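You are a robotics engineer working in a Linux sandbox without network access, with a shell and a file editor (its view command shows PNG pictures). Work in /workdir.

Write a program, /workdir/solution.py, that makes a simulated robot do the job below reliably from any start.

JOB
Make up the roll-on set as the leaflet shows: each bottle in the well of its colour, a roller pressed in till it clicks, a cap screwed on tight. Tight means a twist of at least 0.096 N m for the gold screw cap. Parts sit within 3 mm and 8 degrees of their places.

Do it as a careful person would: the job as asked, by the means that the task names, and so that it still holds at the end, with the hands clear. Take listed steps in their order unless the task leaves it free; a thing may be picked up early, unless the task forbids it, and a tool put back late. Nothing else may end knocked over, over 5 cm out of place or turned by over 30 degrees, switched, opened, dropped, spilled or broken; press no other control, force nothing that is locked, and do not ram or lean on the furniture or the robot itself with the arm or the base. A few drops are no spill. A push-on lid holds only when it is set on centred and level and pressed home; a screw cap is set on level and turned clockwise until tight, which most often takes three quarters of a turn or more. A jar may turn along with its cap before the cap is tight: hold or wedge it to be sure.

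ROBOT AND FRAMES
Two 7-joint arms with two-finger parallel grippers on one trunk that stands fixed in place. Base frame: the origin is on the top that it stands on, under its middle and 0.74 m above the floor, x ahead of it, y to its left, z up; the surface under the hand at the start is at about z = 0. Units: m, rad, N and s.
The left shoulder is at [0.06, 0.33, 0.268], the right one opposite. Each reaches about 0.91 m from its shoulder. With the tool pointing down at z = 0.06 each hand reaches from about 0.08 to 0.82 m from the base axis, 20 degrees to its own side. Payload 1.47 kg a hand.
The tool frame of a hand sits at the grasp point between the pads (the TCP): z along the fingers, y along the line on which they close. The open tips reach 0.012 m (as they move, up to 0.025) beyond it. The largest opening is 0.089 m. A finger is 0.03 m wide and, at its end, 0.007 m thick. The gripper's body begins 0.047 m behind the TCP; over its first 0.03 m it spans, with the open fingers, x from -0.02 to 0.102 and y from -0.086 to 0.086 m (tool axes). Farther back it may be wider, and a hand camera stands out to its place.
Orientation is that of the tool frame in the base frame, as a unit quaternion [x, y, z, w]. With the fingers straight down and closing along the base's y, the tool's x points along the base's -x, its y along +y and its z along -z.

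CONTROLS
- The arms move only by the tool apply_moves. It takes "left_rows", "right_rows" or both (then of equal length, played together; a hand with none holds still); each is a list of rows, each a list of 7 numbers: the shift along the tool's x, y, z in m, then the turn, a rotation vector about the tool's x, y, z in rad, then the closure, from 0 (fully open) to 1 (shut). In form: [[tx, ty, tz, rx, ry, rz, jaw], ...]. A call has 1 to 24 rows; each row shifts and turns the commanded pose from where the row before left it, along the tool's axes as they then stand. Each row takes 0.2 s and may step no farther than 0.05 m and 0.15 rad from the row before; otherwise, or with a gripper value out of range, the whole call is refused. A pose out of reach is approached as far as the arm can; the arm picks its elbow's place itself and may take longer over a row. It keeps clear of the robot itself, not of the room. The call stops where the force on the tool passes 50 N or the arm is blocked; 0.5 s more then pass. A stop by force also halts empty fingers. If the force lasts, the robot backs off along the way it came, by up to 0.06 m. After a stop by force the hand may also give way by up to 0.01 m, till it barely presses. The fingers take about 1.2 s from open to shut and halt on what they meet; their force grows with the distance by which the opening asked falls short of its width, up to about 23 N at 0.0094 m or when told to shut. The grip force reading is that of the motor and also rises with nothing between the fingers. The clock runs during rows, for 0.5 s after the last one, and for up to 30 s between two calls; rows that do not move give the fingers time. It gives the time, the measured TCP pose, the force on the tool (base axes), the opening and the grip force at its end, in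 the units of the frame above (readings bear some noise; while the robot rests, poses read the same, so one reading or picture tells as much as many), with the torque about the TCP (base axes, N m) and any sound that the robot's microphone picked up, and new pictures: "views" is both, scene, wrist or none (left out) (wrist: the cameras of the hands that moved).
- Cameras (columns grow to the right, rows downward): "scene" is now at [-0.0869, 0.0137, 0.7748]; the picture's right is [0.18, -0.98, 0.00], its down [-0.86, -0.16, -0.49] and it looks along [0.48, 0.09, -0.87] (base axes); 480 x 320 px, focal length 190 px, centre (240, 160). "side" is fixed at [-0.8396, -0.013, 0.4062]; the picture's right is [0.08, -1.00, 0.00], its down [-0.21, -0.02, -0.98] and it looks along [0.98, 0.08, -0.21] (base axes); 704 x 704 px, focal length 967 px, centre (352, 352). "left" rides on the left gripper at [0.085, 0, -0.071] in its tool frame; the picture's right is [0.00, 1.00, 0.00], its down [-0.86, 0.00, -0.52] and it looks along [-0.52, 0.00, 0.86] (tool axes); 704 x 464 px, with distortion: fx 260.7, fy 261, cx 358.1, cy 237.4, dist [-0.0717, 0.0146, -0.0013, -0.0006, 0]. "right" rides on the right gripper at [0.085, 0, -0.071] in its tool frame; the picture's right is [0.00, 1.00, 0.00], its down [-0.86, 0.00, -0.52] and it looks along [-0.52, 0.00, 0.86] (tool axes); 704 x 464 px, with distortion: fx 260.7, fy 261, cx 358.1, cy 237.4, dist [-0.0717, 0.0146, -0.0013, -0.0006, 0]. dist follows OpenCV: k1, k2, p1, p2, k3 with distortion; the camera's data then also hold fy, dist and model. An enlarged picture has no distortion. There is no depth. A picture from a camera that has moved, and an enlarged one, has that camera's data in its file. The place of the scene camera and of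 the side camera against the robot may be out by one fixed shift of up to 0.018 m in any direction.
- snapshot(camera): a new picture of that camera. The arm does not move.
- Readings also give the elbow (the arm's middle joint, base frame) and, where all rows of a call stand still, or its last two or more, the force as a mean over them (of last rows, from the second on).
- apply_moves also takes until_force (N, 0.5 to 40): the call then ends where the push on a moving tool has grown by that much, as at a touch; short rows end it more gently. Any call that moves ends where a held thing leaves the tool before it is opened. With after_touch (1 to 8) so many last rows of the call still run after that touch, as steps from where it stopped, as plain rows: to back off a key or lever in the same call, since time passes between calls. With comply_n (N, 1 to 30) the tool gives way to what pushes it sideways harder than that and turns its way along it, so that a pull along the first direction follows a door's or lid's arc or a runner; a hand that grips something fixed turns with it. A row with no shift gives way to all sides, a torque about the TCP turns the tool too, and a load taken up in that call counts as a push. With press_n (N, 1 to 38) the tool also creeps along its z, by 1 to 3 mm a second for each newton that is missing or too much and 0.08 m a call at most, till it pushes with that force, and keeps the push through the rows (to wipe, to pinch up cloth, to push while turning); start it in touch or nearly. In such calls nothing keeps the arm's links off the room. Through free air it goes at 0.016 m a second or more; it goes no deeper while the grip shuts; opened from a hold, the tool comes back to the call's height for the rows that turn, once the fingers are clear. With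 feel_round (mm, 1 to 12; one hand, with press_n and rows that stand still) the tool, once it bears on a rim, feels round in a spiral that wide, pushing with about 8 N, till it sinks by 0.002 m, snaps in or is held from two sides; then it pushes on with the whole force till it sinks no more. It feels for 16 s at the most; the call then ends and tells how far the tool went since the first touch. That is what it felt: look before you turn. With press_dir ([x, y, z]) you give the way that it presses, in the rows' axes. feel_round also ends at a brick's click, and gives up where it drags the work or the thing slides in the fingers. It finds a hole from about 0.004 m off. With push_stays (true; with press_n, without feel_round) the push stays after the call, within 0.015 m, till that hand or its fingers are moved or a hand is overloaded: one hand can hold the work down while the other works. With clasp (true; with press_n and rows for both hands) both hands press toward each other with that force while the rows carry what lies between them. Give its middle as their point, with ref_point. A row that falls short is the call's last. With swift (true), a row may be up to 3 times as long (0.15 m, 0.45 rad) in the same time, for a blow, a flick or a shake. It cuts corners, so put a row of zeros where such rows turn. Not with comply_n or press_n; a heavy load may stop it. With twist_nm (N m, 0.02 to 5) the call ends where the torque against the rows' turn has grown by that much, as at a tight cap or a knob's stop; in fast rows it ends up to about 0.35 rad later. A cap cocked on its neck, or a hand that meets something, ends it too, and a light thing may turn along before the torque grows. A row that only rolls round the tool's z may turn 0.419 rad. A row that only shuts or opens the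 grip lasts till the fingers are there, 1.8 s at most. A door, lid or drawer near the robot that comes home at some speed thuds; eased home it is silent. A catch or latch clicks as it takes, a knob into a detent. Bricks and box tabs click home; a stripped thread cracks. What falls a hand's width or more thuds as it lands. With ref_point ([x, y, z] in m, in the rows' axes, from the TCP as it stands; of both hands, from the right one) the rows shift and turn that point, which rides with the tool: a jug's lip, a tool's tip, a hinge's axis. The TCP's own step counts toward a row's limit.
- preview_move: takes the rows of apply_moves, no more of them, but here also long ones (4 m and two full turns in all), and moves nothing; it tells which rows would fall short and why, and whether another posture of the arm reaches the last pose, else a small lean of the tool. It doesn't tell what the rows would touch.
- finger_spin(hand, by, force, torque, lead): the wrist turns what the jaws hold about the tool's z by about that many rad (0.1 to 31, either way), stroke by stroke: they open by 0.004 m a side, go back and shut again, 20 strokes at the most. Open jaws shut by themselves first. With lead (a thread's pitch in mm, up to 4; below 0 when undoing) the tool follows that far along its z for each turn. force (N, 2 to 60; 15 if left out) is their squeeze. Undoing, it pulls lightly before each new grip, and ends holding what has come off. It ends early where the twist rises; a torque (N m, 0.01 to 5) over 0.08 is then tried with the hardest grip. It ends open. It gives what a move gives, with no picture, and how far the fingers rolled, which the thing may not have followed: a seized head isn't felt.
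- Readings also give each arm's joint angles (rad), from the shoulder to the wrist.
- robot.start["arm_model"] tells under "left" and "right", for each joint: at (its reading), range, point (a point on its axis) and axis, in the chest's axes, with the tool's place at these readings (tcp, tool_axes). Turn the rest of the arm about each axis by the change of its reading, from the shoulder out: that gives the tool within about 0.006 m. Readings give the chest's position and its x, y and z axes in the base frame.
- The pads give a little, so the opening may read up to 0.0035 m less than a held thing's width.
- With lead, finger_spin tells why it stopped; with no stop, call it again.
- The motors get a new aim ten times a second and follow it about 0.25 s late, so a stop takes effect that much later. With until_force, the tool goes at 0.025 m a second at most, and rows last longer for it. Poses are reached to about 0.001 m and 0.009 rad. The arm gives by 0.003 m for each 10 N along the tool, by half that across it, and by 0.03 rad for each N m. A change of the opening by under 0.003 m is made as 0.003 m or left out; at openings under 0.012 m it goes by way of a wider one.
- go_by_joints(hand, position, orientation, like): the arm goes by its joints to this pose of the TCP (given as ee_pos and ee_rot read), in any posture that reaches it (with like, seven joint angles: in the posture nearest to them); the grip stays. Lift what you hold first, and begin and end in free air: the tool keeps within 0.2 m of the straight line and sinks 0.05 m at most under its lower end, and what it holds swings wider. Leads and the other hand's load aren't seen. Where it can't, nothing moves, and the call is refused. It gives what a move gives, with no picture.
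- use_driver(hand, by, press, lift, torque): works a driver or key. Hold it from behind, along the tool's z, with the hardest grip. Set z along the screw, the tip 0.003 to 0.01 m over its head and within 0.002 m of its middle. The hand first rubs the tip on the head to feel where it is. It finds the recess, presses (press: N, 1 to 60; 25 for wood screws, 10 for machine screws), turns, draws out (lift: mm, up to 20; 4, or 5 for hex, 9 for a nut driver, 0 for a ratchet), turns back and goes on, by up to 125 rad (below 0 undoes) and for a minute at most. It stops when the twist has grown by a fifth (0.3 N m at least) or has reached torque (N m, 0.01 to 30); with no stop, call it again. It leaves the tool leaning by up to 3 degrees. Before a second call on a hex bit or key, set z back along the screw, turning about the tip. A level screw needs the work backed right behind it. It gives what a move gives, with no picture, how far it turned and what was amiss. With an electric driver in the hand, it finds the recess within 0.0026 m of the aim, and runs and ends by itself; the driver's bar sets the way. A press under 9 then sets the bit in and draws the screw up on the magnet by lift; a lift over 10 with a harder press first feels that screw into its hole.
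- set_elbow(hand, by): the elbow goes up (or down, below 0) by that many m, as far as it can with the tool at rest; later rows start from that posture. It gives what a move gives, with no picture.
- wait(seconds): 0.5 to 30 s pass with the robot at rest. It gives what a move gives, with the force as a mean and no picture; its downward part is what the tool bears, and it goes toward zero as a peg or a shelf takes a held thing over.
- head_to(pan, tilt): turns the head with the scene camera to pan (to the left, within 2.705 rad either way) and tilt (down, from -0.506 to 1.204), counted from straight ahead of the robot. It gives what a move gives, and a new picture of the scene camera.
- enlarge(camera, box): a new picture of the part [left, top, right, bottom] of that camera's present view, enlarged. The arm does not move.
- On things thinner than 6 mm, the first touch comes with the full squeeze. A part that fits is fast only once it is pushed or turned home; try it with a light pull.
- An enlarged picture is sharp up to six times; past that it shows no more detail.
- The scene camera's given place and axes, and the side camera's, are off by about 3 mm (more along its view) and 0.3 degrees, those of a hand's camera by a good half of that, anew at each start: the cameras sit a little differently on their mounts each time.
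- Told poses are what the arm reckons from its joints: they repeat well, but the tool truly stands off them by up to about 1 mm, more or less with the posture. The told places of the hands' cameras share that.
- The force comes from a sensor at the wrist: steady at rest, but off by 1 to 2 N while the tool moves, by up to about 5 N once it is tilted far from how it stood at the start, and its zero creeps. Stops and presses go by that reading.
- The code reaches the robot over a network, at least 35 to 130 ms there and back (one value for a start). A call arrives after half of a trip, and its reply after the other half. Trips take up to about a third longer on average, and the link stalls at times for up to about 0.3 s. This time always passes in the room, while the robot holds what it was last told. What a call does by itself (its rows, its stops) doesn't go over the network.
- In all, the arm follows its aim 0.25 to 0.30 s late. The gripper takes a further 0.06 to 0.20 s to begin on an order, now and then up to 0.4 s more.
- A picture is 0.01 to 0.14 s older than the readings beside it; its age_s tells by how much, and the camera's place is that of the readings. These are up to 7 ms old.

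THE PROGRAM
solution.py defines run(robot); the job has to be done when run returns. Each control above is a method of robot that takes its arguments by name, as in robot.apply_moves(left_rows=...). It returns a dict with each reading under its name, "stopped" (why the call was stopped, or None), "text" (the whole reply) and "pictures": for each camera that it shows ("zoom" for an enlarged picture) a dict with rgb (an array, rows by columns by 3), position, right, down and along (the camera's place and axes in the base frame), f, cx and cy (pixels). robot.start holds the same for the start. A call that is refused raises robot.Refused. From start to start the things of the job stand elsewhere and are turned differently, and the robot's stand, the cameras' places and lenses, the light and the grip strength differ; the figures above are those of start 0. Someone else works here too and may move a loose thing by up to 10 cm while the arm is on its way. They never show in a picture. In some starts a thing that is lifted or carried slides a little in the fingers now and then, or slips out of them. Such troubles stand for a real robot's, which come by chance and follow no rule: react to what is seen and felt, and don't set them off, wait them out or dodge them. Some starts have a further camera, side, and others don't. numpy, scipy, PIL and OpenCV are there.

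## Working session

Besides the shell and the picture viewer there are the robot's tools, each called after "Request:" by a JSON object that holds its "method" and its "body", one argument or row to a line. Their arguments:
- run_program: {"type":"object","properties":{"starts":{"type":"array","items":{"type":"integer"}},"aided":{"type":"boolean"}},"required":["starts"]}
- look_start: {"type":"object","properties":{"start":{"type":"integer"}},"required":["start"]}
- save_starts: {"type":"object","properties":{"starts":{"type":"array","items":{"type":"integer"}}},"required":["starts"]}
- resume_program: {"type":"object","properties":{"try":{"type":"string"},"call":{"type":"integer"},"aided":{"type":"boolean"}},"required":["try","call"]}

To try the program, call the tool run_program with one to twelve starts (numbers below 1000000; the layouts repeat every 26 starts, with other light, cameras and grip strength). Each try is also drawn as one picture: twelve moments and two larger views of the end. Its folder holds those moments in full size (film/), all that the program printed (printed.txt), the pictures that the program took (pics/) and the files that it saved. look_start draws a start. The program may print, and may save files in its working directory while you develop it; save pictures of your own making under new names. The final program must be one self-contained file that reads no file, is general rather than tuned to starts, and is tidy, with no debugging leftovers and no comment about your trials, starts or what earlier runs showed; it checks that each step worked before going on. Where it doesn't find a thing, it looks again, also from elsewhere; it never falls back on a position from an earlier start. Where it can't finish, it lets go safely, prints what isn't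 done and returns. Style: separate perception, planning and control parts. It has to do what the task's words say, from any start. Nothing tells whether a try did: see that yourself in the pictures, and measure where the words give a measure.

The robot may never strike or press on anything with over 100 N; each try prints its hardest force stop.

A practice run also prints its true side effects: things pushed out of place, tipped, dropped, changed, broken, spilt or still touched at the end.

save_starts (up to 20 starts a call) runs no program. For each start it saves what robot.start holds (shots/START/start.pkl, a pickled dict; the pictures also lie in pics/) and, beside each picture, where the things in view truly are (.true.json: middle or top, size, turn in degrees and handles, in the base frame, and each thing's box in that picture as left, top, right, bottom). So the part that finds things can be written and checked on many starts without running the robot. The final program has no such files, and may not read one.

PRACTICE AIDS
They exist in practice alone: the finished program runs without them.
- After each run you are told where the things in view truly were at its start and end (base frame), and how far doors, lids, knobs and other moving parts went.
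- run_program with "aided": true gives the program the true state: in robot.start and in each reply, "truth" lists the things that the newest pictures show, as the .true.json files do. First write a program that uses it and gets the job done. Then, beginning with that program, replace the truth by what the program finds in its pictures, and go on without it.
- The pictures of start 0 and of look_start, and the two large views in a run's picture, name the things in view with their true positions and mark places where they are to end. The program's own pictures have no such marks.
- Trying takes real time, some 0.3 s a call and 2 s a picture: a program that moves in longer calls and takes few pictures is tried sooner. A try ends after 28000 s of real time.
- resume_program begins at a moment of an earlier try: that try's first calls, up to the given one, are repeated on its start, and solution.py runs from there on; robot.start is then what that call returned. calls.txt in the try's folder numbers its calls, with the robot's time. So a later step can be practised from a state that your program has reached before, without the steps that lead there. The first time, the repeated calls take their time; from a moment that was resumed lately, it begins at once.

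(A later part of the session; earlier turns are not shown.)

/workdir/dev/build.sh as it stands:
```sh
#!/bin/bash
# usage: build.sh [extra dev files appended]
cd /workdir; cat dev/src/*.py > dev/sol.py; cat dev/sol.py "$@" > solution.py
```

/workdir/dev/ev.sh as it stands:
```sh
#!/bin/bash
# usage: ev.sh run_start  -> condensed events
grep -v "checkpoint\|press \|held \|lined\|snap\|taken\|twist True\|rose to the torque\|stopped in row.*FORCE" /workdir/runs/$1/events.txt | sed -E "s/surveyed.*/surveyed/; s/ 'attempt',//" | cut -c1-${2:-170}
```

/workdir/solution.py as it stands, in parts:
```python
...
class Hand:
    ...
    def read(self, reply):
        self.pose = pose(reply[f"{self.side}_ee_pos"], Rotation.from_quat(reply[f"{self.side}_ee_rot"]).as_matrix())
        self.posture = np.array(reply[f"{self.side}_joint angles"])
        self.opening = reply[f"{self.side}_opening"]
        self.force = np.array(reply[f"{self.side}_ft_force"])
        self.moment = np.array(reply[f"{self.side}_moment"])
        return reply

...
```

Request:
{"method": "run_program", "body": {
  "starts": [186,190,185,189,184,175],
  "aided": true
}}

```text
start 186: the program ran to its end; ended at 1100 s after 618 calls; force stops 0; side effects: none; picture: runs/055_start186/film.png
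truly, at the start (base frame, m): purple roll-on bottle middle [0.505, 0.158, 0.033], turned -158.0 degrees; blue roll-on bottle middle [0.646, 0.266, 0.014], turned -17.0 degrees; green roll-on bottle middle [0.177, -0.099, 0.042], turned -77.0 degrees; red roll-on bottle middle [0.221, -0.049, 0.042], turned 114.0 degrees; roller ball insert middle [0.48, 0.262, 0.018], turned -108.0 degrees; roller ball insert middle [0.269, 0.196, 0.012], turned 130.0 degrees; roller ball insert middle [0.391, 0.047, 0.008], turned -32.0 degrees; roller ball insert middle [0.093, -0.169, 0.009], turned -39.0 degrees; gold screw cap middle [0.573, 0.504, 0.013], turned -107.0 degrees; gold screw cap middle [0.387, 0.406, 0.013], turned 157.0 degrees; gold screw cap middle [0.091, -0.044, 0.022], turned -50.0 degrees; gold screw cap middle [0.169, 0.14, 0.013], turned 9.0 degrees; roll-on set leaflet middle [0.478, -0.081, 0.133], turned -140.0 degrees; marble oil stand middle [0.339, 0.134, 0.024], turned -135.0 degrees; roll-on board middle [0.339, 0.134, 0.011], turned -135.0 degrees
truly, at the end (base frame, m): purple roll-on bottle middle [0.408, 0.202, 0.052], turned 43.0 degrees; blue roll-on bottle middle [0.362, 0.157, 0.052], turned 43.0 degrees; green roll-on bottle middle [0.317, 0.112, 0.052], turned -47.0 degrees; red roll-on bottle middle [0.272, 0.067, 0.052], turned 133.0 degrees; roller ball insert middle [0.272, 0.067, 0.088], turned 48.0 degrees; roller ball insert middle [0.362, 0.157, 0.088], turned 99.0 degrees; roller ball insert middle [0.408, 0.202, 0.088], turned 110.0 degrees; gold screw cap middle [0.272, 0.067, 0.09], turned 2.0 degrees; gold screw cap middle [0.317, 0.112, 0.09], turned -134.0 degrees; gold screw cap middle [0.362, 0.157, 0.09],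 turned -140.0 degrees; gold screw cap middle [0.408, 0.202, 0.09], turned 165.0 degrees; roll-on set leaflet middle [0.478, -0.081, 0.133], turned -140.0 degrees; marble oil stand middle [0.34, 0.134, 0.024], turned -135.0 degrees; roll-on board middle [0.34, 0.134, 0.011], turned -135.0 degrees
mode 2
#86 Setback: injected drop
#277 Setback: injected drop
#490 Setback: injected drop
The set is made up.
refusals 0
real 1812 s

start 190: the program ran to its end; ended at 1150 s after 674 calls; force stops 0; side effects: none; picture: runs/055_start190/film.png
truly, at the start (base frame, m): purple roll-on bottle middle [0.48, 0.182, 0.042], turned -27.0 degrees; blue roll-on bottle middle [0.591, 0.136, 0.014], turned 30.0 degrees; green roll-on bottle middle [0.181, 0.076, 0.014], turned -55.0 degrees; red roll-on bottle middle [0.418, -0.035, 0.014], turned -63.0 degrees; roller ball insert middle [0.373, -0.063, 0.008], turned 87.0 degrees; roller ball insert middle [0.561, 0.247, 0.017], turned -102.0 degrees; roller ball insert middle [0.274, -0.128, 0.008], turned -57.0 degrees; roller ball insert middle [0.231, 0.11, 0.008], turned 143.0 degrees; gold screw cap middle [0.692, 0.358, 0.013], turned 33.0 degrees; gold screw cap middle [0.517, 0.298, 0.022], turned 100.0 degrees; gold screw cap middle [0.164, 0.014, 0.018], turned 128.0 degrees; gold screw cap middle [0.197, -0.146, 0.022], turned -33.0 degrees; roll-on set leaflet middle [0.56, -0.077, 0.133], turned -135.0 degrees; marble oil stand middle [0.339, 0.064, 0.024], turned -135.0 degrees; roll-on board middle [0.339, 0.064, 0.011], turned -135.0 degrees
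truly, at the end (base frame, m): purple roll-on bottle middle [0.408, 0.131, 0.052], turned 43.0 degrees; blue roll-on bottle middle [0.362, 0.086, 0.052], turned -47.0 degrees; green roll-on bottle middle [0.317, 0.041, 0.052], turned 43.0 degrees; red roll-on bottle middle [0.272, -0.004, 0.052], turned -137.0 degrees; roller ball insert middle [0.317, 0.041, 0.088], turned 148.0 degrees; roller ball insert middle [0.272, -0.004, 0.088], turned -147.0 degrees; roller ball insert middle [0.408, 0.131, 0.088], turned -28.0 degrees; roller ball insert middle [0.362, 0.086, 0.088], turned -149.0 degrees; gold screw cap middle [0.272, -0.004, 0.09], turned 64.0 degrees; gold screw cap middle [0.317, 0.041, 0.09], turned 108.0 degrees; gold screw cap middle [0.408, 0.131, 0.09], turned -152.0 degrees; gold screw cap middle [0.362, 0.086, 0.09], turned 47.0 degrees; marble oil stand middle [0.34, 0.064, 0.024], turned -135.0 degrees; roll-on board middle [0.34, 0.064, 0.011], turned -135.0 degrees; roll-on set leaflet middle [0.56, -0.077, 0.133], turned -135.0 degrees
mode 2
#119 Setback: injected drop
#292 Setback: injected drop
#496 Setback: injected drop
The set is made up.
refusals 9
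real 1758 s

start 185: the program ran to its end; ended at 1432 s after 839 calls; force stops 0; side effects: none; picture: runs/055_start185/film.png
truly, at the start (base frame, m): purple roll-on bottle middle [0.392, 0.009, 0.014], turned 178.0 degrees; blue roll-on bottle middle [0.691, 0.362, 0.014], turned 29.0 degrees; green roll-on bottle middle [0.159, -0.08, 0.042], turned -18.0 degrees; red roll-on bottle middle [0.26, -0.045, 0.042], turned 48.0 degrees; roller ball insert middle [0.445, 0.099, 0.009], turned -105.0 degrees; roller ball insert middle [0.512, 0.32, 0.017], turned -58.0 degrees; roller ball insert middle [0.219, -0.001, 0.017], turned -15.0 degrees; roller ball insert middle [0.152, -0.182, 0.008], turned 44.0 degrees; gold screw cap middle [0.544, 0.347, 0.022], turned -126.0 degrees; gold screw cap middle [0.407, 0.305, 0.022], turned 135.0 degrees; gold screw cap middle [0.076, -0.061, 0.022], turned 14.0 degrees; gold screw cap middle [0.107, 0.085, 0.013], turned -33.0 degrees; roll-on set leaflet middle [0.508, -0.065, 0.133], turned -129.0 degrees; marble oil stand middle [0.339, 0.134, 0.024], turned -135.0 degrees; roll-on board middle [0.339, 0.134, 0.011], turned -135.0 degrees
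truly, at the end (base frame, m): purple roll-on bottle middle [0.408, 0.202, 0.052], turned -137.0 degrees; blue roll-on bottle middle [0.362, 0.157, 0.052], turned 43.0 degrees; green roll-on bottle middle [0.317, 0.112, 0.052], turned 133.0 degrees; red roll-on bottle middle [0.272, 0.067, 0.052], turned 43.0 degrees; roller ball insert middle [0.317, 0.112, 0.088], turned -154.0 degrees; roller ball insert middle [0.408, 0.202, 0.088], turned 100.0 degrees; roller ball insert middle [0.362, 0.157, 0.088], turned -149.0 degrees; roller ball insert middle [0.272, 0.067, 0.088], turned 78.0 degrees; gold screw cap middle [0.317, 0.112, 0.09], turned -161.0 degrees; gold screw cap middle [0.272, 0.067, 0.09], turned 42.0 degrees; gold screw cap middle [0.408, 0.202, 0.09], turned 68.0 degrees; gold screw cap middle [0.362, 0.157, 0.09], turned 60.0 degrees; roll-on set leaflet middle [0.508, -0.065, 0.133], turned -129.0 degrees; marble oil stand middle [0.34, 0.134, 0.024], turned -135.0 degrees; roll-on board middle [0.34, 0.134, 0.011], turned -135.0 degrees
mode 1
#79 Setback: the green bottle left the right hand
#152 Setback: injected drop
#359 Setback: injected drop
#650 Setback: injected drop
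The set is made up.
refusals 0
real 2176 s

start 189: the simulator could not run this start; take another

start 184: the program ran to its end; ended at 1210 s after 713 calls; force stops 0; side effects: none; picture: runs/055_start184/film.png
truly, at the start (base frame, m): purple roll-on bottle middle [0.373, 0.076, 0.042], turned 48.0 degrees; blue roll-on bottle middle [0.562, 0.387, 0.042], turned 25.0 degrees; green roll-on bottle middle [0.113, 0.078, 0.014], turned -73.0 degrees; red roll-on bottle middle [0.409, 0.103, 0.042], turned 43.0 degrees; roller ball insert middle [0.483, 0.115, 0.009], turned 114.0 degrees; roller ball insert middle [0.53, 0.349, 0.017], turned 108.0 degrees; roller ball insert middle [0.324, -0.012, 0.008], turned 68.0 degrees; roller ball insert middle [0.162, -0.142, 0.018], turned -176.0 degrees; gold screw cap middle [0.351, 0.323, 0.013], turned 12.0 degrees; gold screw cap middle [0.291, 0.292, 0.013], turned -30.0 degrees; gold screw cap middle [0.015, -0.156, 0.013], turned 35.0 degrees; gold screw cap middle [0.284, -0.155, 0.013], turned -39.0 degrees; roll-on set leaflet middle [0.497, -0.081, 0.133], turned -131.0 degrees; marble oil stand middle [0.339, 0.134, 0.024], turned -135.0 degrees; roll-on board middle [0.339, 0.134, 0.011], turned -135.0 degrees
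truly, at the end (base frame, m): purple roll-on bottle middle [0.408, 0.202, 0.052], turned 133.0 degrees; blue roll-on bottle middle [0.362, 0.157, 0.052], turned 133.0 degrees; green roll-on bottle middle [0.317, 0.112, 0.052], turned 43.0 degrees; red roll-on bottle middle [0.272, 0.066, 0.052], turned 133.0 degrees; roller ball insert middle [0.408, 0.202, 0.088], turned -148.0 degrees; roller ball insert middle [0.362, 0.157, 0.088], turned -126.0 degrees; roller ball insert middle [0.272, 0.066, 0.088], turned -128.0 degrees; gold screw cap middle [0.272, 0.066, 0.09], turned -23.0 degrees; gold screw cap middle [0.317, 0.112, 0.09], turned 107.0 degrees; gold screw cap middle [0.408, 0.202, 0.09], turned -123.0 degrees; gold screw cap middle [0.362, 0.157, 0.09], turned -120.0 degrees; roll-on set leaflet middle [0.497, -0.081, 0.133], turned -131.0 degrees; marble oil stand middle [0.34, 0.134, 0.024], turned -135.0 degrees; roll-on board middle [0.34, 0.134, 0.011], turned -135.0 degrees
mode 0
#115 Setback: injected drop
#284 Setback: injected drop
#524 Setback: injected drop
The set is made up.
refusals 0
real 1915 s

start 175: the program ran to its end; ended at 1334 s after 818 calls; force stops 0; side effects: none; picture: runs/055_start175/film.png
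truly, at the start (base frame, m): purple roll-on bottle middle [0.479, 0.032, 0.014], turned -161.0 degrees; blue roll-on bottle middle [0.439, 0.334, 0.014], turned 17.0 degrees; green roll-on bottle middle [0.189, -0.091, 0.042], turned -14.0 degrees; red roll-on bottle middle [0.392, -0.026, 0.033], turned 149.0 degrees; roller ball insert middle [0.547, 0.171, 0.018], turned 41.0 degrees; roller ball insert middle [0.366, 0.183, 0.018], turned -54.0 degrees; roller ball insert middle [0.216, -0.051, 0.018], turned 140.0 degrees; roller ball insert middle [0.135, -0.063, 0.018], turned -169.0 degrees; gold screw cap middle [0.653, 0.275, 0.022], turned -32.0 degrees; gold screw cap middle [0.575, 0.217, 0.022], turned 111.0 degrees; gold screw cap middle [0.228, -0.15, 0.022], turned -110.0 degrees; gold screw cap middle [0.149, 0.081, 0.013], turned -55.0 degrees; roll-on set leaflet middle [0.589, -0.062, 0.133], turned -134.0 degrees; marble oil stand middle [0.375, 0.099, 0.024], turned -135.0 degrees; roll-on board middle [0.375, 0.099, 0.011], turned -135.0 degrees
truly, at the end (base frame, m): purple roll-on bottle middle [0.443, 0.167, 0.052], turned 133.0 degrees; blue roll-on bottle middle [0.398, 0.122, 0.052], turned 133.0 degrees; green roll-on bottle middle [0.352, 0.076, 0.052], turned 133.0 degrees; red roll-on bottle middle [0.307, 0.031, 0.052], turned -47.0 degrees; roller ball insert middle [0.398, 0.122, 0.088], turned -125.0 degrees; roller ball insert middle [0.352, 0.076, 0.088], turned -149.0 degrees; roller ball insert middle [0.307, 0.031, 0.088], turned -90.0 degrees; roller ball insert middle [0.443, 0.167, 0.088], turned 45.0 degrees; gold screw cap middle [0.352, 0.076, 0.09], turned -132.0 degrees; gold screw cap middle [0.307,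 0.031, 0.09], turned 109.0 degrees; gold screw cap middle [0.398, 0.122, 0.09], turned 45.0 degrees; gold screw cap middle [0.443, 0.167, 0.09], turned -92.0 degrees; marble oil stand middle [0.375, 0.099, 0.024], turned -135.0 degrees; roll-on board middle [0.375, 0.099, 0.011], turned -135.0 degrees; roll-on set leaflet middle [0.589, -0.062, 0.133], turned -134.0 degrees
mode 3
#64 Setback: the red bottle left the left hand
#300 Setback: the pale roller left the right hand
#391 Setback: the roller did not click into the red bottle
#538 Setback: the right hand missed the pale roller
The set is made up.
refusals 0
real 2103 s
```

```bash
cd /workdir; for s in 186 190 185 184; do echo == $s; dev/ev.sh 055_start$s 150 | grep -A7 "INJECTED drop cap"; done; dev/ev.sh 055_start175 170 | grep -B3 -A6 "missed"; dev/ev.sh 055_start190 170 | grep -B2 -A2 refused | head -40
```

```text
== 186
#489 t731 r1217 INJECTED drop cap 2
#490 t732 r1219 SETBACK injected drop ['attempt', 'screw_cap', 'set_in', 'feel_in']
#518 t757 r1263 surveyed
#518 t757 r1263 STEP screw_cap green
#518 t757 r1263  pick gold cap left fit [0.318 0.112 0.096] tilt 0 flat 0 cost 0.2 open 48 pitch 0 lean 0 back 0.08 
#528 t840 r1381    spin 12.27 [-0.3  0.3 -9. ]
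#533 t845 r1388 STEP screw_cap blue
#533 t845 r1389  pick gold cap left pass [ 0.092 -0.044  0.022] tilt 90 flat 1 cost 2.0 open 38 pitch 105 lean 15 back 0.08 
== 190
#495 t729 r1131 INJECTED drop cap 2
#496 t730 r1132 SETBACK injected drop ['attempt', 'screw_cap', 'set_in', 'feel_in']
#526 t754 r1176 surveyed
#526 t754 r1176 STEP screw_cap green
#526 t754 r1177  pick gold cap left fit [0.317 0.042 0.096] tilt 0 flat 0 cost 0.2 open 48 pitch 0 lean 0 back 0.08 
#536 t836 r1291    spin 12.27 [-0.3  0.3 -9.2]
#541 t842 r1299 STEP screw_cap blue
#541 t842 r1299  pick gold cap left pass [ 0.197 -0.146  0.022] tilt 90 flat 1 cost 1.2 open 38 pitch 90 lean 0 back 0.08 
== 185
#649 t936 r1424 INJECTED drop cap 1
#650 t937 r1425 SETBACK injected drop ['attempt', 'screw_cap', 'set_in', 'feel_in']
#680 t962 r1474 surveyed
#680 t962 r1474 STEP screw_cap green
#680 t962 r1475  pick gold cap left fit [0.318 0.113 0.096] tilt 0 flat 0 cost 0.2 open 48 pitch 0 lean 0 back 0.08 
#690 t1046 r1587    spin 12.339 [ 0.1  0.4 -8.2]
#695 t1051 r1597 STEP screw_cap blue
#695 t1051 r1610  pick gold cap left pass [0.107 0.085 0.013] tilt 90 flat 1 cost 3.0 open 38 pitch 90 lean 15 back 0.16 
== 184
#523 t754 r1195 INJECTED drop cap 0
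#524 t756 r1197 SETBACK injected drop ['attempt', 'screw_cap', 'set_in', 'feel_in']
#555 t782 r1240 surveyed
#555 t782 r1240 STEP screw_cap green
#555 t782 r1241  pick gold cap left fit [0.317 0.112 0.096] tilt 0 flat 0 cost 0.2 open 48 pitch 0 lean 0 back 0.08 
#565 t863 r1345    spin 12.287 [-0.1  1.3 -8.8]
#570 t869 r1356 STEP screw_cap blue
#570 t869 r1356  pick gold cap right pass [ 0.016 -0.157  0.013] tilt 90 flat 1 cost 3.4 open 38 pitch 90 lean 15 back 0.08 
#530 t692 r1121 surveyed
#530 t692 r1121  pick pale roller right pass [0.299 0.232 0.009] tilt 100 flat 1 cost 1.3 open 27 pitch 90 lean 10 back 0.08 
#538 t706 r1135   MISSED 0.0269
#538 t706 r1135 SETBACK the right hand missed the pale roller ['attempt', 'press_roller', 'set_in', 'fetch', 'take_up']
#568 t734 r1180 surveyed
#568 t734 r1180 STEP press_roller purple
#568 t734 r1180  pick pale roller right pass [0.252 0.165 0.009] tilt 100 flat 1 cost 1.6 open 27 pitch 90 lean 10 back 0.08 
#604 t788 r1253 STEP press_roller red
#604 t788 r1253  pick pale roller left fit [0.308 0.032 0.088] tilt 0 flat 0 cost 0.4 open 36 pitch 0 lean 0 back 0.08 
#616 t809 r1280 STEP screw_cap red
#375 t490 r824 STEP press_roller purple
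#375 t490 r824  pick pale roller left pass [ 0.274 -0.128  0.009] tilt 100 flat 1 cost 3.1 open 22 pitch 90 lean 18 back 0.08 
#378 t506 r845   refused go_by_joints it found no way there; nothing moved
#379 t507 r846   refused go_by_joints it found no way there; nothing moved
#380 t509 r848   refused go_by_joints it found no way there; nothing moved
#381 t511 r850   refused go_by_joints it found no way there; nothing moved
#382 t514 r852   refused go_by_joints it found no way there; nothing moved
#383 t515 r853   refused go_by_joints it found no way there; nothing moved
#383 t515 r853   refused go_by_joints it found no way there; nothing moved
#383 t515 r853   refused go_by_joints it found no way there; nothing moved
#383 t515 r854   refused go_by_joints it found no way there; nothing moved
#389 t525 r862  pick pale roller right pass [ 0.274 -0.128  0.009] tilt 100 flat 1 cost 3.6 open 22 pitch 90 lean 18 back 0.08 
#428 t580 r926 STEP screw_cap red
```

```bash
cd /workdir; dev/build.sh; python - <<'E'
import ast,re,collections
src=open('solution.py').read(); t=ast.parse(src)
names=collections.Counter(re.findall(r'[A-Za-z_]\w*',src))
defs=set()
for n in ast.walk(t):
    if isinstance(n,(ast.FunctionDef,ast.ClassDef)): defs.add(n.name)
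    if isinstance(n,ast.Name) and isinstance(n.ctx,ast.Store): defs.add(n.id)
    if isinstance(n,ast.Attribute) and isinstance(n.ctx,ast.Store): defs.add(n.attr)
    if isinstance(n,ast.arg): defs.add(n.arg)
print('once:',[d for d in defs if names[d]==1])
for f in ast.walk(t):
    if isinstance(f,ast.FunctionDef):
        st={n.id for n in ast.walk(f) if isinstance(n,ast.Name) and isinstance(n.ctx,ast.Store)}|{a.arg for a in f.args.args}
        ld={n.id for n in ast.walk(f) if isinstance(n,ast.Name) and isinstance(n.ctx,ast.Load)}
        u=st-ld-{'_','self'}
        if u: print(f.name,u)
L=src.split('\n'); print(len(L),'max len',max(map(len,L)),'>130:',sum(len(l)>130 for l in L),'>120:',sum(len(l)>120 for l in L))
for i,l in enumerate(L):
    if re.match(r'(def|class|@)',l) and not L[i-1].startswith(('@','#')) and not (L[i-1]=='' and (L[i-2]=='' or L[i-2].startswith('#'))): print('blank',i+1,l)
    if l=='' and L[i-1]=='' and L[i-2]=='' and i<len(L)-1: print('3 blanks',i+1)
print([ (i+1,l) for i,l in enumerate(L) if re.search(r'truth|open\(|pickle|print\(|trial|start \d|TODO|debug',l)])
E
python -m pyflakes solution.py 2>&1 | head; grep -n "#" solution.py | grep -v "# ====" | cut -c1-170
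```

```text
once: ['run']
2123 max len 141 >130: 8 >120: 45
[(2083, '            print(f"Setback: {trouble}")'), (2116, '        print(f"Not done - {\'; \'.join(lacking)}" if lacking else "The set is made up.")')]
python3.13: No module named pyflakes
23:# GEOMETRY
147:# --- The parts. Each has its origin at its middle and its z axis toward its top. ---
194:# --- The board, in its own frame: origin on the table, x along the wells, y to the front. ---
221:# --- The leaflet on its easel: origin at the middle of its foot, y to the front. ---
227:# --- The robot's own fixed parts; the mast turns with the head. ---
232:ARM_GUARD = Solid(lathe((69, 0), (69, 160), sides=24) + 0.016 * X)  # the robot keeps its hands out of this
234:# --- The gripper, in the tool frame. ---
259:# PERCEPTION
262:# A pixel has a colour where all of its margins are positive. After white balance, warm is
263:# log(red / green), yellow is log(green / blue), and light is log(green / the picture's usual green).
273:# Shaded and slanted faces take on the wood's hue. They count where they join a patch of the plain colour.
787:# PLANNING
811:    CORNER_RADII = LINK_RADII + 0.017 * (np.arange(10) == 7)  # the wrist's motor housing juts out at its ends
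1192:# Rings of points that mark out the room which a hand needs over a place.
1434:# CONTROL
1673:# JOB
2006:            if hand.height_over(goal) < -0.004:  # the part may have slid back between the fingers
2044:            if tight:  # too early, so the cap sits cocked: turn it back and set it level
```

Request:
{"method": "run_program", "body": {
  "starts": [1000,1001,1002,1003,1004,1005,1006,1007,1008,1009,1010,1011],
  "aided": false
}}

```text
start 1000: the program ran to its end; ended at 1182 s after 677 calls; force stops 0; side effects: none; picture: runs/056_start1000/film.png
truly, at the start (base frame, m): purple roll-on bottle middle [0.503, 0.053, 0.014], turned -88.0 degrees; blue roll-on bottle middle [0.575, 0.144, 0.014], turned -172.0 degrees; green roll-on bottle middle [0.172, 0.07, 0.014], turned -146.0 degrees; red roll-on bottle middle [0.205, -0.112, 0.042], turned 162.0 degrees; roller ball insert middle [0.481, 0.206, 0.018], turned 25.0 degrees; roller ball insert middle [0.502, 0.327, 0.017], turned -43.0 degrees; roller ball insert middle [0.217, -0.034, 0.018], turned 64.0 degrees; roller ball insert middle [0.272, 0.124, 0.008], turned 170.0 degrees; gold screw cap middle [0.529, 0.285, 0.022], turned 19.0 degrees; gold screw cap middle [0.646, 0.302, 0.016], turned 59.0 degrees; gold screw cap middle [0.159, -0.246, 0.013], turned -35.0 degrees; gold screw cap middle [0.134, -0.02, 0.018], turned -178.0 degrees; roll-on set leaflet middle [0.544, -0.082, 0.133], turned -134.0 degrees; marble oil stand middle [0.339, 0.064, 0.024], turned -135.0 degrees; roll-on board middle [0.339, 0.064, 0.011], turned -135.0 degrees
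truly, at the end (base frame, m): purple roll-on bottle middle [0.407, 0.132, 0.052], turned 133.0 degrees; blue roll-on bottle middle [0.362, 0.086, 0.052], turned 133.0 degrees; green roll-on bottle middle [0.317, 0.041, 0.052], turned 133.0 degrees; red roll-on bottle middle [0.272, -0.004, 0.052], turned -137.0 degrees; roller ball insert middle [0.317, 0.041, 0.088], turned 59.0 degrees; roller ball insert middle [0.272, -0.004, 0.088], turned 84.0 degrees; roller ball insert middle [0.407, 0.132, 0.088], turned -104.0 degrees; gold screw cap middle [0.272, -0.004, 0.09], turned 41.0 degrees; gold screw cap middle [0.317, 0.041, 0.09], turned 76.0 degrees; gold screw cap middle [0.362, 0.086, 0.09], turned 27.0 degrees; gold screw cap middle [0.407, 0.132, 0.09], turned 23.0 degrees; marble oil stand middle [0.34, 0.064, 0.024], turned -135.0 degrees; roll-on board middle [0.34, 0.064, 0.011], turned -135.0 degrees; roll-on set leaflet middle [0.544, -0.082, 0.133], turned -134.0 degrees
Setback: the purple bottle left the right hand
Setback: the left hand missed the gold cap
The set is made up.

start 1001: the program ran to its end; ended at 1069 s after 597 calls; force stops 0; side effects: none; picture: runs/056_start1001/film.png
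truly, at the start (base frame, m): purple roll-on bottle middle [0.472, 0.259, 0.042], turned 150.0 degrees; blue roll-on bottle middle [0.639, 0.25, 0.014], turned -97.0 degrees; green roll-on bottle middle [0.166, -0.033, 0.042], turned 151.0 degrees; red roll-on bottle middle [0.28, -0.089, 0.028], turned 29.0 degrees; roller ball insert middle [0.546, 0.203, 0.008], turned 70.0 degrees; roller ball insert middle [0.505, 0.301, 0.017], turned 32.0 degrees; roller ball insert middle [0.197, 0.01, 0.017], turned 37.0 degrees; roller ball insert middle [0.202, 0.156, 0.009], turned -64.0 degrees; gold screw cap middle [0.425, 0.341, 0.018], turned 160.0 degrees; gold screw cap middle [0.541, 0.364, 0.022], turned -91.0 degrees; gold screw cap middle [0.099, -0.181, 0.013], turned -121.0 degrees; gold screw cap middle [0.2, -0.089, 0.022], turned -151.0 degrees; roll-on set leaflet middle [0.511, -0.036, 0.133], turned -139.0 degrees; marble oil stand middle [0.339, 0.134, 0.024], turned -135.0 degrees; roll-on board middle [0.339, 0.134, 0.011], turned -135.0 degrees
truly, at the end (base frame, m): purple roll-on bottle middle [0.407, 0.202, 0.052], turned -137.0 degrees; blue roll-on bottle middle [0.362, 0.157, 0.052], turned 133.0 degrees; green roll-on bottle middle [0.317, 0.112, 0.052], turned 133.0 degrees; red roll-on bottle middle [0.272, 0.066, 0.052], turned 133.0 degrees; roller ball insert middle [0.362, 0.157, 0.088], turned 2.0 degrees; roller ball insert middle [0.317, 0.112, 0.088], turned -124.0 degrees; roller ball insert middle [0.407, 0.202, 0.088], turned -58.0 degrees; roller ball insert middle [0.272, 0.066, 0.088], turned -13.0 degrees; gold screw cap middle [0.317, 0.112, 0.09], turned -146.0 degrees; gold screw cap middle [0.362, 0.157, 0.09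], turned 42.0 degrees; gold screw cap middle [0.407, 0.202, 0.09], turned 171.0 degrees; gold screw cap middle [0.272, 0.066, 0.09], turned 43.0 degrees; marble oil stand middle [0.34, 0.134, 0.024], turned -135.0 degrees; roll-on set leaflet middle [0.511, -0.036, 0.133], turned -139.0 degrees; roll-on board middle [0.34, 0.134, 0.011], turned -135.0 degrees
Setback: the purple bottle left the left hand
The set is made up.

start 1002: the program ran to its end; ended at 1023 s after 546 calls; force stops 0; side effects: none; picture: runs/056_start1002/film.png
truly, at the start (base frame, m): purple roll-on bottle middle [0.496, 0.16, 0.033], turned -130.0 degrees; blue roll-on bottle middle [0.544, 0.261, 0.042], turned -148.0 degrees; green roll-on bottle middle [0.198, -0.069, 0.042], turned -94.0 degrees; red roll-on bottle middle [0.391, 0.019, 0.024], turned 49.0 degrees; roller ball insert middle [0.48, 0.262, 0.017], turned 1.0 degrees; roller ball insert middle [0.377, 0.262, 0.017], turned -44.0 degrees; roller ball insert middle [0.259, -0.081, 0.009], turned -160.0 degrees; roller ball insert middle [0.109, -0.086, 0.017], turned -77.0 degrees; gold screw cap middle [0.535, 0.32, 0.022], turned 73.0 degrees; gold screw cap middle [0.632, 0.343, 0.022], turned 152.0 degrees; gold screw cap middle [0.101, 0.133, 0.013], turned 159.0 degrees; gold screw cap middle [0.159, -0.245, 0.013], turned -95.0 degrees; roll-on set leaflet middle [0.471, -0.068, 0.133], turned -130.0 degrees; marble oil stand middle [0.339, 0.134, 0.024], turned -135.0 degrees; roll-on board middle [0.339, 0.134, 0.011], turned -135.0 degrees
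truly, at the end (base frame, m): purple roll-on bottle middle [0.407, 0.202, 0.052], turned -47.0 degrees; blue roll-on bottle middle [0.362, 0.157, 0.052], turned 43.0 degrees; green roll-on bottle middle [0.317, 0.112, 0.052], turned 43.0 degrees; red roll-on bottle middle [0.272, 0.067, 0.052], turned 133.0 degrees; roller ball insert middle [0.407, 0.202, 0.088], turned -147.0 degrees; roller ball insert middle [0.272, 0.067, 0.088], turned -98.0 degrees; roller ball insert middle [0.317, 0.112, 0.088], turned 8.0 degrees; roller ball insert middle [0.362, 0.157, 0.088], turned -160.0 degrees; gold screw cap middle [0.317, 0.112, 0.09], turned -107.0 degrees; gold screw cap middle [0.272, 0.067, 0.09], turned 106.0 degrees; gold screw cap middle [0.407, 0.202, 0.09], turned 156.0 degrees; gold screw cap middle [0.362, 0.157, 0.09], turned 13.0 degrees; roll-on set leaflet middle [0.471, -0.068, 0.133], turned -130.0 degrees; marble oil stand middle [0.34, 0.134, 0.024], turned -135.0 degrees; roll-on board middle [0.34, 0.134, 0.011], turned -135.0 degrees
The set is made up.

start 1003: the simulator could not run this start; take another

start 1004: the program ran to its end; ended at 1276 s after 736 calls; force stops 0; side effects: none; picture: runs/056_start1004/film.png
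truly, at the start (base frame, m): purple roll-on bottle middle [0.432, 0.062, 0.014], turned 5.0 degrees; blue roll-on bottle middle [0.33, 0.292, 0.014], turned -127.0 degrees; green roll-on bottle middle [0.148, -0.065, 0.042], turned 175.0 degrees; red roll-on bottle middle [0.344, -0.024, 0.014], turned -163.0 degrees; roller ball insert middle [0.51, 0.166, 0.008], turned -72.0 degrees; roller ball insert middle [0.268, 0.191, 0.008], turned 172.0 degrees; roller ball insert middle [0.235, -0.047, 0.017], turned -26.0 degrees; roller ball insert middle [0.205, -0.074, 0.017], turned -72.0 degrees; gold screw cap middle [0.591, 0.313, 0.022], turned -163.0 degrees; gold screw cap middle [0.68, 0.43, 0.013], turned -147.0 degrees; gold screw cap middle [0.151, 0.076, 0.017], turned -154.0 degrees; roll-on set leaflet middle [0.47, -0.078, 0.133], turned -133.0 degrees; marble oil stand middle [0.339, 0.134, 0.024], turned -135.0 degrees
truly, at the end (base frame, m): purple roll-on bottle middle [0.408, 0.202, 0.052], turned 43.0 degrees; blue roll-on bottle middle [0.362, 0.157, 0.052], turned -47.0 degrees; green roll-on bottle middle [0.317, 0.112, 0.052], turned 133.0 degrees; red roll-on bottle middle [0.272, 0.067, 0.052], turned 43.0 degrees; roller ball insert middle [0.408, 0.202, 0.088], turned -118.0 degrees; roller ball insert middle [0.362, 0.157, 0.088], turned -13.0 degrees; roller ball insert middle [0.317, 0.112, 0.088], turned 53.0 degrees; roller ball insert middle [0.272, 0.067, 0.088], turned -125.0 degrees; gold screw cap middle [0.272, 0.067, 0.09], turned 40.0 degrees; gold screw cap middle [0.317, 0.112, 0.09], turned -132.0 degrees; gold screw cap middle [0.362, 0.157, 0.09], turned -12.0 degrees; gold screw cap middle [0.408, 0.202, 0.09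], turned -62.0 degrees; roll-on set leaflet middle [0.48, -0.044, 0.133], turned -138.0 degrees; marble oil stand middle [0.34, 0.134, 0.024], turned -135.0 degrees; roll-on board middle [0.34, 0.134, 0.011], turned -135.0 degrees
Setback: the red bottle left the right hand
Setback: the right hand missed the pale roller
The set is made up.

start 1005: the program ran to its end; ended at 1046 s after 591 calls; force stops 0; side effects: none; picture: runs/056_start1005/film.png
truly, at the start (base frame, m): purple roll-on bottle middle [0.497, 0.278, 0.042], turned 133.0 degrees; blue roll-on bottle middle [0.671, 0.389, 0.014], turned -27.0 degrees; green roll-on bottle middle [0.108, -0.197, 0.014], turned 58.0 degrees; red roll-on bottle middle [0.233, -0.028, 0.042], turned -143.0 degrees; roller ball insert middle [0.457, 0.239, 0.017], turned -104.0 degrees; roller ball insert middle [0.519, 0.402, 0.018], turned 169.0 degrees; roller ball insert middle [0.317, -0.024, 0.008], turned -47.0 degrees; roller ball insert middle [0.127, 0.064, 0.009], turned 61.0 degrees; gold screw cap middle [0.279, 0.202, 0.017], turned -174.0 degrees; gold screw cap middle [0.319, 0.247, 0.013], turned 132.0 degrees; gold screw cap middle [0.092, -0.105, 0.022], turned -45.0 degrees; gold screw cap middle [0.092, -0.047, 0.022], turned -118.0 degrees; roll-on set leaflet middle [0.55, -0.012, 0.133], turned -141.0 degrees; marble oil stand middle [0.339, 0.134, 0.024], turned -135.0 degrees; roll-on board middle [0.339, 0.134, 0.011], turned -135.0 degrees
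truly, at the end (base frame, m): purple roll-on bottle middle [0.407, 0.202, 0.052], turned 43.0 degrees; blue roll-on bottle middle [0.362, 0.157, 0.052], turned 43.0 degrees; green roll-on bottle middle [0.317, 0.112, 0.052], turned 43.0 degrees; red roll-on bottle middle [0.272, 0.067, 0.052], turned -137.0 degrees; roller ball insert middle [0.317, 0.112, 0.088], turned -134.0 degrees; roller ball insert middle [0.407, 0.202, 0.088], turned -149.0 degrees; roller ball insert middle [0.362, 0.157, 0.088], turned 25.0 degrees; gold screw cap middle [0.317, 0.112, 0.09], turned -16.0 degrees; gold screw cap middle [0.407, 0.202, 0.09], turned -61.0 degrees; gold screw cap middle [0.272, 0.067, 0.09], turned 44.0 degrees; gold screw cap middle [0.362, 0.157, 0.09], turned -137.0 degrees; roll-on set leaflet middle [0.55, -0.012, 0.133], turned -141.0 degrees; marble oil stand middle [0.34, 0.134, 0.024], turned -135.0 degrees; roll-on board middle [0.34, 0.134, 0.011], turned -135.0 degrees
Setback: the gold cap left the left hand
The set is made up.

start 1006: the program ran to its end; ended at 1157 s after 668 calls; force stops 0; side effects: none; picture: runs/056_start1006/film.png
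truly, at the start (base frame, m): purple roll-on bottle middle [0.549, 0.149, 0.014], turned -118.0 degrees; blue roll-on bottle middle [0.632, 0.331, 0.042], turned 124.0 degrees; green roll-on bottle middle [0.184, -0.2, 0.014], turned 153.0 degrees; red roll-on bottle middle [0.416, 0.036, 0.014], turned -115.0 degrees; roller ball insert middle [0.425, 0.13, 0.018], turned 44.0 degrees; roller ball insert middle [0.52, 0.321, 0.018], turned -41.0 degrees; roller ball insert middle [0.22, -0.033, 0.018], turned -130.0 degrees; roller ball insert middle [0.202, 0.089, 0.018], turned -12.0 degrees; gold screw cap middle [0.517, 0.397, 0.022], turned 138.0 degrees; gold screw cap middle [0.401, 0.322, 0.017], turned 135.0 degrees; gold screw cap middle [0.113, 0.053, 0.016], turned 136.0 degrees; gold screw cap middle [0.148, -0.044, 0.022], turned -140.0 degrees; roll-on set leaflet middle [0.523, -0.042, 0.133], turned -140.0 degrees; marble oil stand middle [0.339, 0.134, 0.024], turned -135.0 degrees; roll-on board middle [0.339, 0.134, 0.011], turned -135.0 degrees
truly, at the end (base frame, m): purple roll-on bottle middle [0.408, 0.202, 0.052], turned 133.0 degrees; blue roll-on bottle middle [0.362, 0.157, 0.052], turned 133.0 degrees; green roll-on bottle middle [0.317, 0.112, 0.052], turned 43.0 degrees; red roll-on bottle middle [0.272, 0.066, 0.052], turned 133.0 degrees; roller ball insert middle [0.362, 0.157, 0.088], turned -129.0 degrees; roller ball insert middle [0.408, 0.202, 0.088], turned -118.0 degrees; roller ball insert middle [0.317, 0.112, 0.088], turned 30.0 degrees; roller ball insert middle [0.272, 0.066, 0.088], turned -121.0 degrees; gold screw cap middle [0.272, 0.066, 0.09], turned 79.0 degrees; gold screw cap middle [0.362, 0.157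, 0.09], turned -136.0 degrees; gold screw cap middle [0.317, 0.112, 0.09], turned -83.0 degrees; gold screw cap middle [0.408, 0.202, 0.09], turned -137.0 degrees; roll-on set leaflet middle [0.523, -0.042, 0.133], turned -140.0 degrees; marble oil stand middle [0.34, 0.134, 0.024], turned -135.0 degrees; roll-on board middle [0.34, 0.134, 0.011], turned -135.0 degrees
Setback: the right hand missed the green bottle
The set is made up.

start 1007: the program ran to its end; ended at 1253 s after 729 calls; force stops 0; side effects: none; picture: runs/056_start1007/film.png
truly, at the start (base frame, m): purple roll-on bottle middle [0.479, 0.032, 0.014], turned -161.0 degrees; blue roll-on bottle middle [0.439, 0.334, 0.014], turned 17.0 degrees; green roll-on bottle middle [0.189, -0.091, 0.042], turned -14.0 degrees; red roll-on bottle middle [0.392, -0.026, 0.033], turned 149.0 degrees; roller ball insert middle [0.547, 0.171, 0.018], turned 41.0 degrees; roller ball insert middle [0.366, 0.183, 0.018], turned -54.0 degrees; roller ball insert middle [0.216, -0.051, 0.018], turned 140.0 degrees; roller ball insert middle [0.135, -0.063, 0.018], turned -169.0 degrees; gold screw cap middle [0.653, 0.275, 0.022], turned -32.0 degrees; gold screw cap middle [0.575, 0.217, 0.022], turned 111.0 degrees; gold screw cap middle [0.228, -0.15, 0.022], turned -110.0 degrees; gold screw cap middle [0.149, 0.081, 0.013], turned -55.0 degrees; marble oil stand middle [0.375, 0.099, 0.024], turned -135.0 degrees; roll-on set leaflet middle [0.589, -0.062, 0.133], turned -134.0 degrees; roll-on board middle [0.375, 0.099, 0.011], turned -135.0 degrees
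truly, at the end (base frame, m): purple roll-on bottle middle [0.443, 0.167, 0.052], turned 133.0 degrees; blue roll-on bottle middle [0.398, 0.122, 0.052], turned 133.0 degrees; green roll-on bottle middle [0.352, 0.077, 0.052], turned 133.0 degrees; red roll-on bottle middle [0.307, 0.031, 0.052], turned -137.0 degrees; roller ball insert middle [0.352, 0.077, 0.088], turned 59.0 degrees; roller ball insert middle [0.398, 0.122, 0.088], turned 88.0 degrees; roller ball insert middle [0.307, 0.031, 0.088], turned -89.0 degrees; roller ball insert middle [0.443, 0.167, 0.088], turned -1.0 degrees; gold screw cap middle [0.352, 0.077, 0.09], turned 44.0 degrees; gold screw cap middle [0.307, 0.031, 0.09], turned 79.0 degrees; gold screw cap middle [0.398, 0.122, 0.09], turned 44.0 degrees; gold screw cap middle [0.443, 0.167, 0.09], turned 87.0 degrees; marble oil stand middle [0.375, 0.099, 0.024], turned -135.0 degrees; roll-on board middle [0.375, 0.099, 0.011], turned -135.0 degrees; roll-on set leaflet middle [0.589, -0.062, 0.133], turned -134.0 degrees
Setback: the pale roller left the right hand
Setback: the pale roller left the right hand
The set is made up.

start 1008: the program ran to its end; ended at 1426 s after 784 calls; force stops 0; side effects: none; picture: runs/056_start1008/film.png
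truly, at the start (base frame, m): purple roll-on bottle middle [0.293, -0.117, 0.033], turned 43.0 degrees; blue roll-on bottle middle [0.482, 0.262, 0.042], turned -133.0 degrees; green roll-on bottle middle [0.122, -0.187, 0.042], turned 34.0 degrees; red roll-on bottle middle [0.294, -0.167, 0.014], turned 55.0 degrees; roller ball insert middle [0.452, 0.029, 0.008], turned -9.0 degrees; roller ball insert middle [0.285, 0.152, 0.009], turned 22.0 degrees; roller ball insert middle [0.141, -0.078, 0.024], turned -135.0 degrees; roller ball insert middle [0.076, -0.027, 0.009], turned -23.0 degrees; gold screw cap middle [0.251, 0.267, 0.013], turned -37.0 degrees; gold screw cap middle [0.522, 0.391, 0.013], turned -117.0 degrees; gold screw cap middle [0.061, -0.196, 0.022], turned 8.0 degrees; gold screw cap middle [0.107, -0.253, 0.022], turned 134.0 degrees; marble oil stand middle [0.304, 0.028, 0.024], turned -135.0 degrees; roll-on set leaflet middle [0.541, -0.086, 0.133], turned -141.0 degrees; roll-on board middle [0.304, 0.028, 0.011], turned -135.0 degrees
truly, at the end (base frame, m): purple roll-on bottle middle [0.372, 0.096, 0.052], turned 133.0 degrees; blue roll-on bottle middle [0.327, 0.051, 0.052], turned -137.0 degrees; green roll-on bottle middle [0.282, 0.006, 0.052], turned -47.0 degrees; red roll-on bottle middle [0.236, -0.04, 0.052], turned -47.0 degrees; roller ball insert middle [0.372, 0.096, 0.088], turned 0.0 degrees; roller ball insert middle [0.282, 0.006, 0.088], turned 163.0 degrees; roller ball insert middle [0.236, -0.04, 0.088], turned -122.0 degrees; roller ball insert middle [0.327, 0.051, 0.088], turned 40.0 degrees; gold screw cap middle [0.282, 0.006, 0.09], turned -168.0 degrees; gold screw cap middle [0.236, -0.04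, 0.09], turned 165.0 degrees; gold screw cap middle [0.327, 0.051, 0.09], turned 47.0 degrees; gold screw cap middle [0.372, 0.096, 0.09], turned -161.0 degrees; roll-on set leaflet middle [0.541, -0.086, 0.133], turned -141.0 degrees; marble oil stand middle [0.304, 0.028, 0.024], turned -135.0 degrees; roll-on board middle [0.304, 0.028, 0.011], turned -135.0 degrees
Setback: the left hand missed the pale roller
The set is made up.

start 1009: the program ran to its end; ended at 1139 s after 606 calls; force stops 0; side effects: none; picture: runs/056_start1009/film.png
truly, at the start (base frame, m): purple roll-on bottle middle [0.53, 0.168, 0.014], turned -107.0 degrees; blue roll-on bottle middle [0.552, 0.29, 0.042], turned -155.0 degrees; green roll-on bottle middle [0.098, 0.076, 0.014], turned -130.0 degrees; red roll-on bottle middle [0.254, -0.026, 0.042], turned -134.0 degrees; roller ball insert middle [0.4, 0.009, 0.009], turned 152.0 degrees; roller ball insert middle [0.472, 0.401, 0.009], turned 179.0 degrees; roller ball insert middle [0.318, -0.013, 0.009], turned -104.0 degrees; roller ball insert middle [0.164, -0.135, 0.017], turned 147.0 degrees; gold screw cap middle [0.4, 0.431, 0.013], turned 140.0 degrees; gold screw cap middle [0.645, 0.362, 0.013], turned 46.0 degrees; gold screw cap middle [0.085, -0.071, 0.025], turned -135.0 degrees; gold screw cap middle [0.106, -0.106, 0.022], turned -47.0 degrees; roll-on set leaflet middle [0.472, -0.067, 0.133], turned -135.0 degrees; marble oil stand middle [0.339, 0.134, 0.024], turned -135.0 degrees; roll-on board middle [0.339, 0.134, 0.011], turned -135.0 degrees
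truly, at the end (base frame, m): purple roll-on bottle middle [0.408, 0.202, 0.052], turned 133.0 degrees; blue roll-on bottle middle [0.362, 0.157, 0.052], turned -137.0 degrees; green roll-on bottle middle [0.317, 0.112, 0.052], turned -47.0 degrees; red roll-on bottle middle [0.272, 0.067, 0.052], turned -137.0 degrees; roller ball insert middle [0.408, 0.202, 0.088], turned -1.0 degrees; roller ball insert middle [0.317, 0.112, 0.088], turned -60.0 degrees; roller ball insert middle [0.362, 0.157, 0.088], turned -138.0 degrees; roller ball insert middle [0.272, 0.067, 0.088], turned -92.0 degrees; gold screw cap middle [0.272, 0.067, 0.09], turned 59.0 degrees; gold screw cap middle [0.408, 0.202, 0.09], turned 38.0 degrees; gold screw cap middle [0.362, 0.157, 0.09], turned -146.0 degrees; gold screw cap middle [0.317, 0.112, 0.09], turned -130.0 degrees; roll-on set leaflet middle [0.472, -0.067, 0.133], turned -135.0 degrees; marble oil stand middle [0.34, 0.134, 0.024], turned -135.0 degrees; roll-on board middle [0.34, 0.134, 0.011], turned -135.0 degrees
The set is made up.

start 1010: the program ran to its end; ended at 1203 s after 698 calls; force stops 0; side effects: none; picture: runs/056_start1010/film.png
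truly, at the start (base frame, m): purple roll-on bottle middle [0.434, 0.069, 0.014], turned -6.0 degrees; blue roll-on bottle middle [0.286, 0.256, 0.014], turned 153.0 degrees; green roll-on bottle middle [0.189, 0.162, 0.014], turned 87.0 degrees; red roll-on bottle middle [0.281, -0.076, 0.014], turned 90.0 degrees; roller ball insert middle [0.47, 0.131, 0.008], turned 2.0 degrees; roller ball insert middle [0.543, 0.359, 0.018], turned 126.0 degrees; roller ball insert middle [0.371, 0.026, 0.009], turned 45.0 degrees; roller ball insert middle [0.248, 0.181, 0.008], turned 89.0 degrees; gold screw cap middle [0.54, 0.419, 0.022], turned -49.0 degrees; gold screw cap middle [0.693, 0.3, 0.013], turned 154.0 degrees; gold screw cap middle [0.132, 0.056, 0.017], turned 115.0 degrees; gold screw cap middle [0.151, -0.075, 0.022], turned 149.0 degrees; roll-on set leaflet middle [0.459, -0.081, 0.133], turned -138.0 degrees; marble oil stand middle [0.339, 0.134, 0.024], turned -135.0 degrees; roll-on board middle [0.339, 0.134, 0.011], turned -135.0 degrees
truly, at the end (base frame, m): purple roll-on bottle middle [0.407, 0.202, 0.052], turned 43.0 degrees; blue roll-on bottle middle [0.362, 0.157, 0.052], turned -137.0 degrees; green roll-on bottle middle [0.317, 0.112, 0.052], turned 43.0 degrees; red roll-on bottle middle [0.272, 0.067, 0.052], turned 133.0 degrees; roller ball insert middle [0.362, 0.157, 0.088], turned -149.0 degrees; roller ball insert middle [0.272, 0.067, 0.088], turned -110.0 degrees; roller ball insert middle [0.407, 0.202, 0.088], turned -2.0 degrees; roller ball insert middle [0.317, 0.112, 0.088], turned -80.0 degrees; gold screw cap middle [0.272, 0.067, 0.09], turned -179.0 degrees; gold screw cap middle [0.317, 0.112, 0.09], turned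 123.0 degrees; gold screw cap middle [0.407, 0.202, 0.09], turned -105.0 degrees; gold screw cap middle [0.362, 0.157, 0.09], turned 47.0 degrees; roll-on set leaflet middle [0.459, -0.081, 0.133], turned -138.0 degrees; marble oil stand middle [0.339, 0.134, 0.024], turned -135.0 degrees; roll-on board middle [0.339, 0.134, 0.011], turned -135.0 degrees
Setback: the left hand missed the gold cap
The set is made up.

start 1011: the program ran to its end; ended at 1007 s after 512 calls; force stops 0; side effects: none; picture: runs/056_start1011/film.png
truly, at the start (base frame, m): purple roll-on bottle middle [0.496, 0.211, 0.042], turned -62.0 degrees; blue roll-on bottle middle [0.322, 0.314, 0.014], turned -148.0 degrees; green roll-on bottle middle [0.198, -0.182, 0.014], turned 20.0 degrees; red roll-on bottle middle [0.394, 0.008, 0.014], turned 144.0 degrees; roller ball insert middle [0.351, -0.011, 0.008], turned 1.0 degrees; roller ball insert middle [0.563, 0.465, 0.009], turned -148.0 degrees; roller ball insert middle [0.198, -0.02, 0.018], turned 90.0 degrees; roller ball insert middle [0.1, 0.026, 0.008], turned 174.0 degrees; gold screw cap middle [0.649, 0.252, 0.013], turned 110.0 degrees; gold screw cap middle [0.575, 0.365, 0.022], turned -23.0 degrees; gold screw cap middle [0.194, -0.084, 0.022], turned -56.0 degrees; gold screw cap middle [0.103, -0.059, 0.022], turned -157.0 degrees; roll-on set leaflet middle [0.513, -0.069, 0.133], turned -130.0 degrees; marble oil stand middle [0.339, 0.134, 0.024], turned -135.0 degrees; roll-on board middle [0.339, 0.134, 0.011], turned -135.0 degrees
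truly, at the end (base frame, m): purple roll-on bottle middle [0.408, 0.202, 0.052], turned -47.0 degrees; blue roll-on bottle middle [0.362, 0.157, 0.052], turned -47.0 degrees; green roll-on bottle middle [0.317, 0.112, 0.052], turned 43.0 degrees; red roll-on bottle middle [0.272, 0.066, 0.052], turned 43.0 degrees; roller ball insert middle [0.272, 0.066, 0.088], turned -171.0 degrees; roller ball insert middle [0.362, 0.157, 0.088], turned 31.0 degrees; roller ball insert middle [0.317, 0.112, 0.088], turned -120.0 degrees; roller ball insert middle [0.408, 0.202, 0.088], turned 152.0 degrees; gold screw cap middle [0.362, 0.157, 0.09], turned -74.0 degrees; gold screw cap middle [0.317, 0.112, 0.09], turned -135.0 degrees; gold screw cap middle [0.272, 0.066, 0.09], turned 48.0 degrees; gold screw cap middle [0.408, 0.202, 0.09], turned 45.0 degrees; roll-on set leaflet middle [0.513, -0.069, 0.133], turned -130.0 degrees; marble oil stand middle [0.34, 0.134, 0.024], turned -135.0 degrees; roll-on board middle [0.34, 0.134, 0.011], turned -135.0 degrees
The set is made up.
```

```bash
cd /workdir; cp solution.py dev/final_056.py; ls runs/056_start1004 runs/056_start1004/film; head -5 runs/056_start1004/calls.txt; ls runs/056_start1004/pics | wc -l; cat runs/056_start1004/pics/$(ls runs/056_start1004/pics | grep left.json | sed -n 3p); grep -l "" /dev/null; for d in runs/0*_start{16,42,68,94,120,146,172}; do [ -d $d ] && echo $d; done
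```

```text
runs/056_start1004:
calls.txt
film
film.png
pics
printed.txt
solution.py

runs/056_start1004/film:
00_0s.png
01_40s.png
02_93s.png
03_137s.png
04_192s.png
05_281s.png
06_431s.png
07_592s.png
08_735s.png
09_904s.png
10_1098s.png
11_1276s.png
1 1.8 s go_by_joints
2 1.8 s snapshot
3 3.9 s go_by_joints
4 3.9 s snapshot
5 4.0 s enlarge
402
{"position": [0.3915, 0.3682, 0.3901], "right": [0.7093, 0.7049, 0.0037], "down": [0.6016, -0.608, 0.5181], "along": [0.3675, -0.3653, -0.8554], "f": 260.7, "cx": 358.1, "cy": 237.4, "fy": 261.0, "dist": [-0.0717, 0.0146, -0.0013, -0.0006, 0], "model": "radial", "age_s": 0.031}runs/011_start16
runs/036_start16
runs/038_start42
runs/039_start68
runs/047_start94
```

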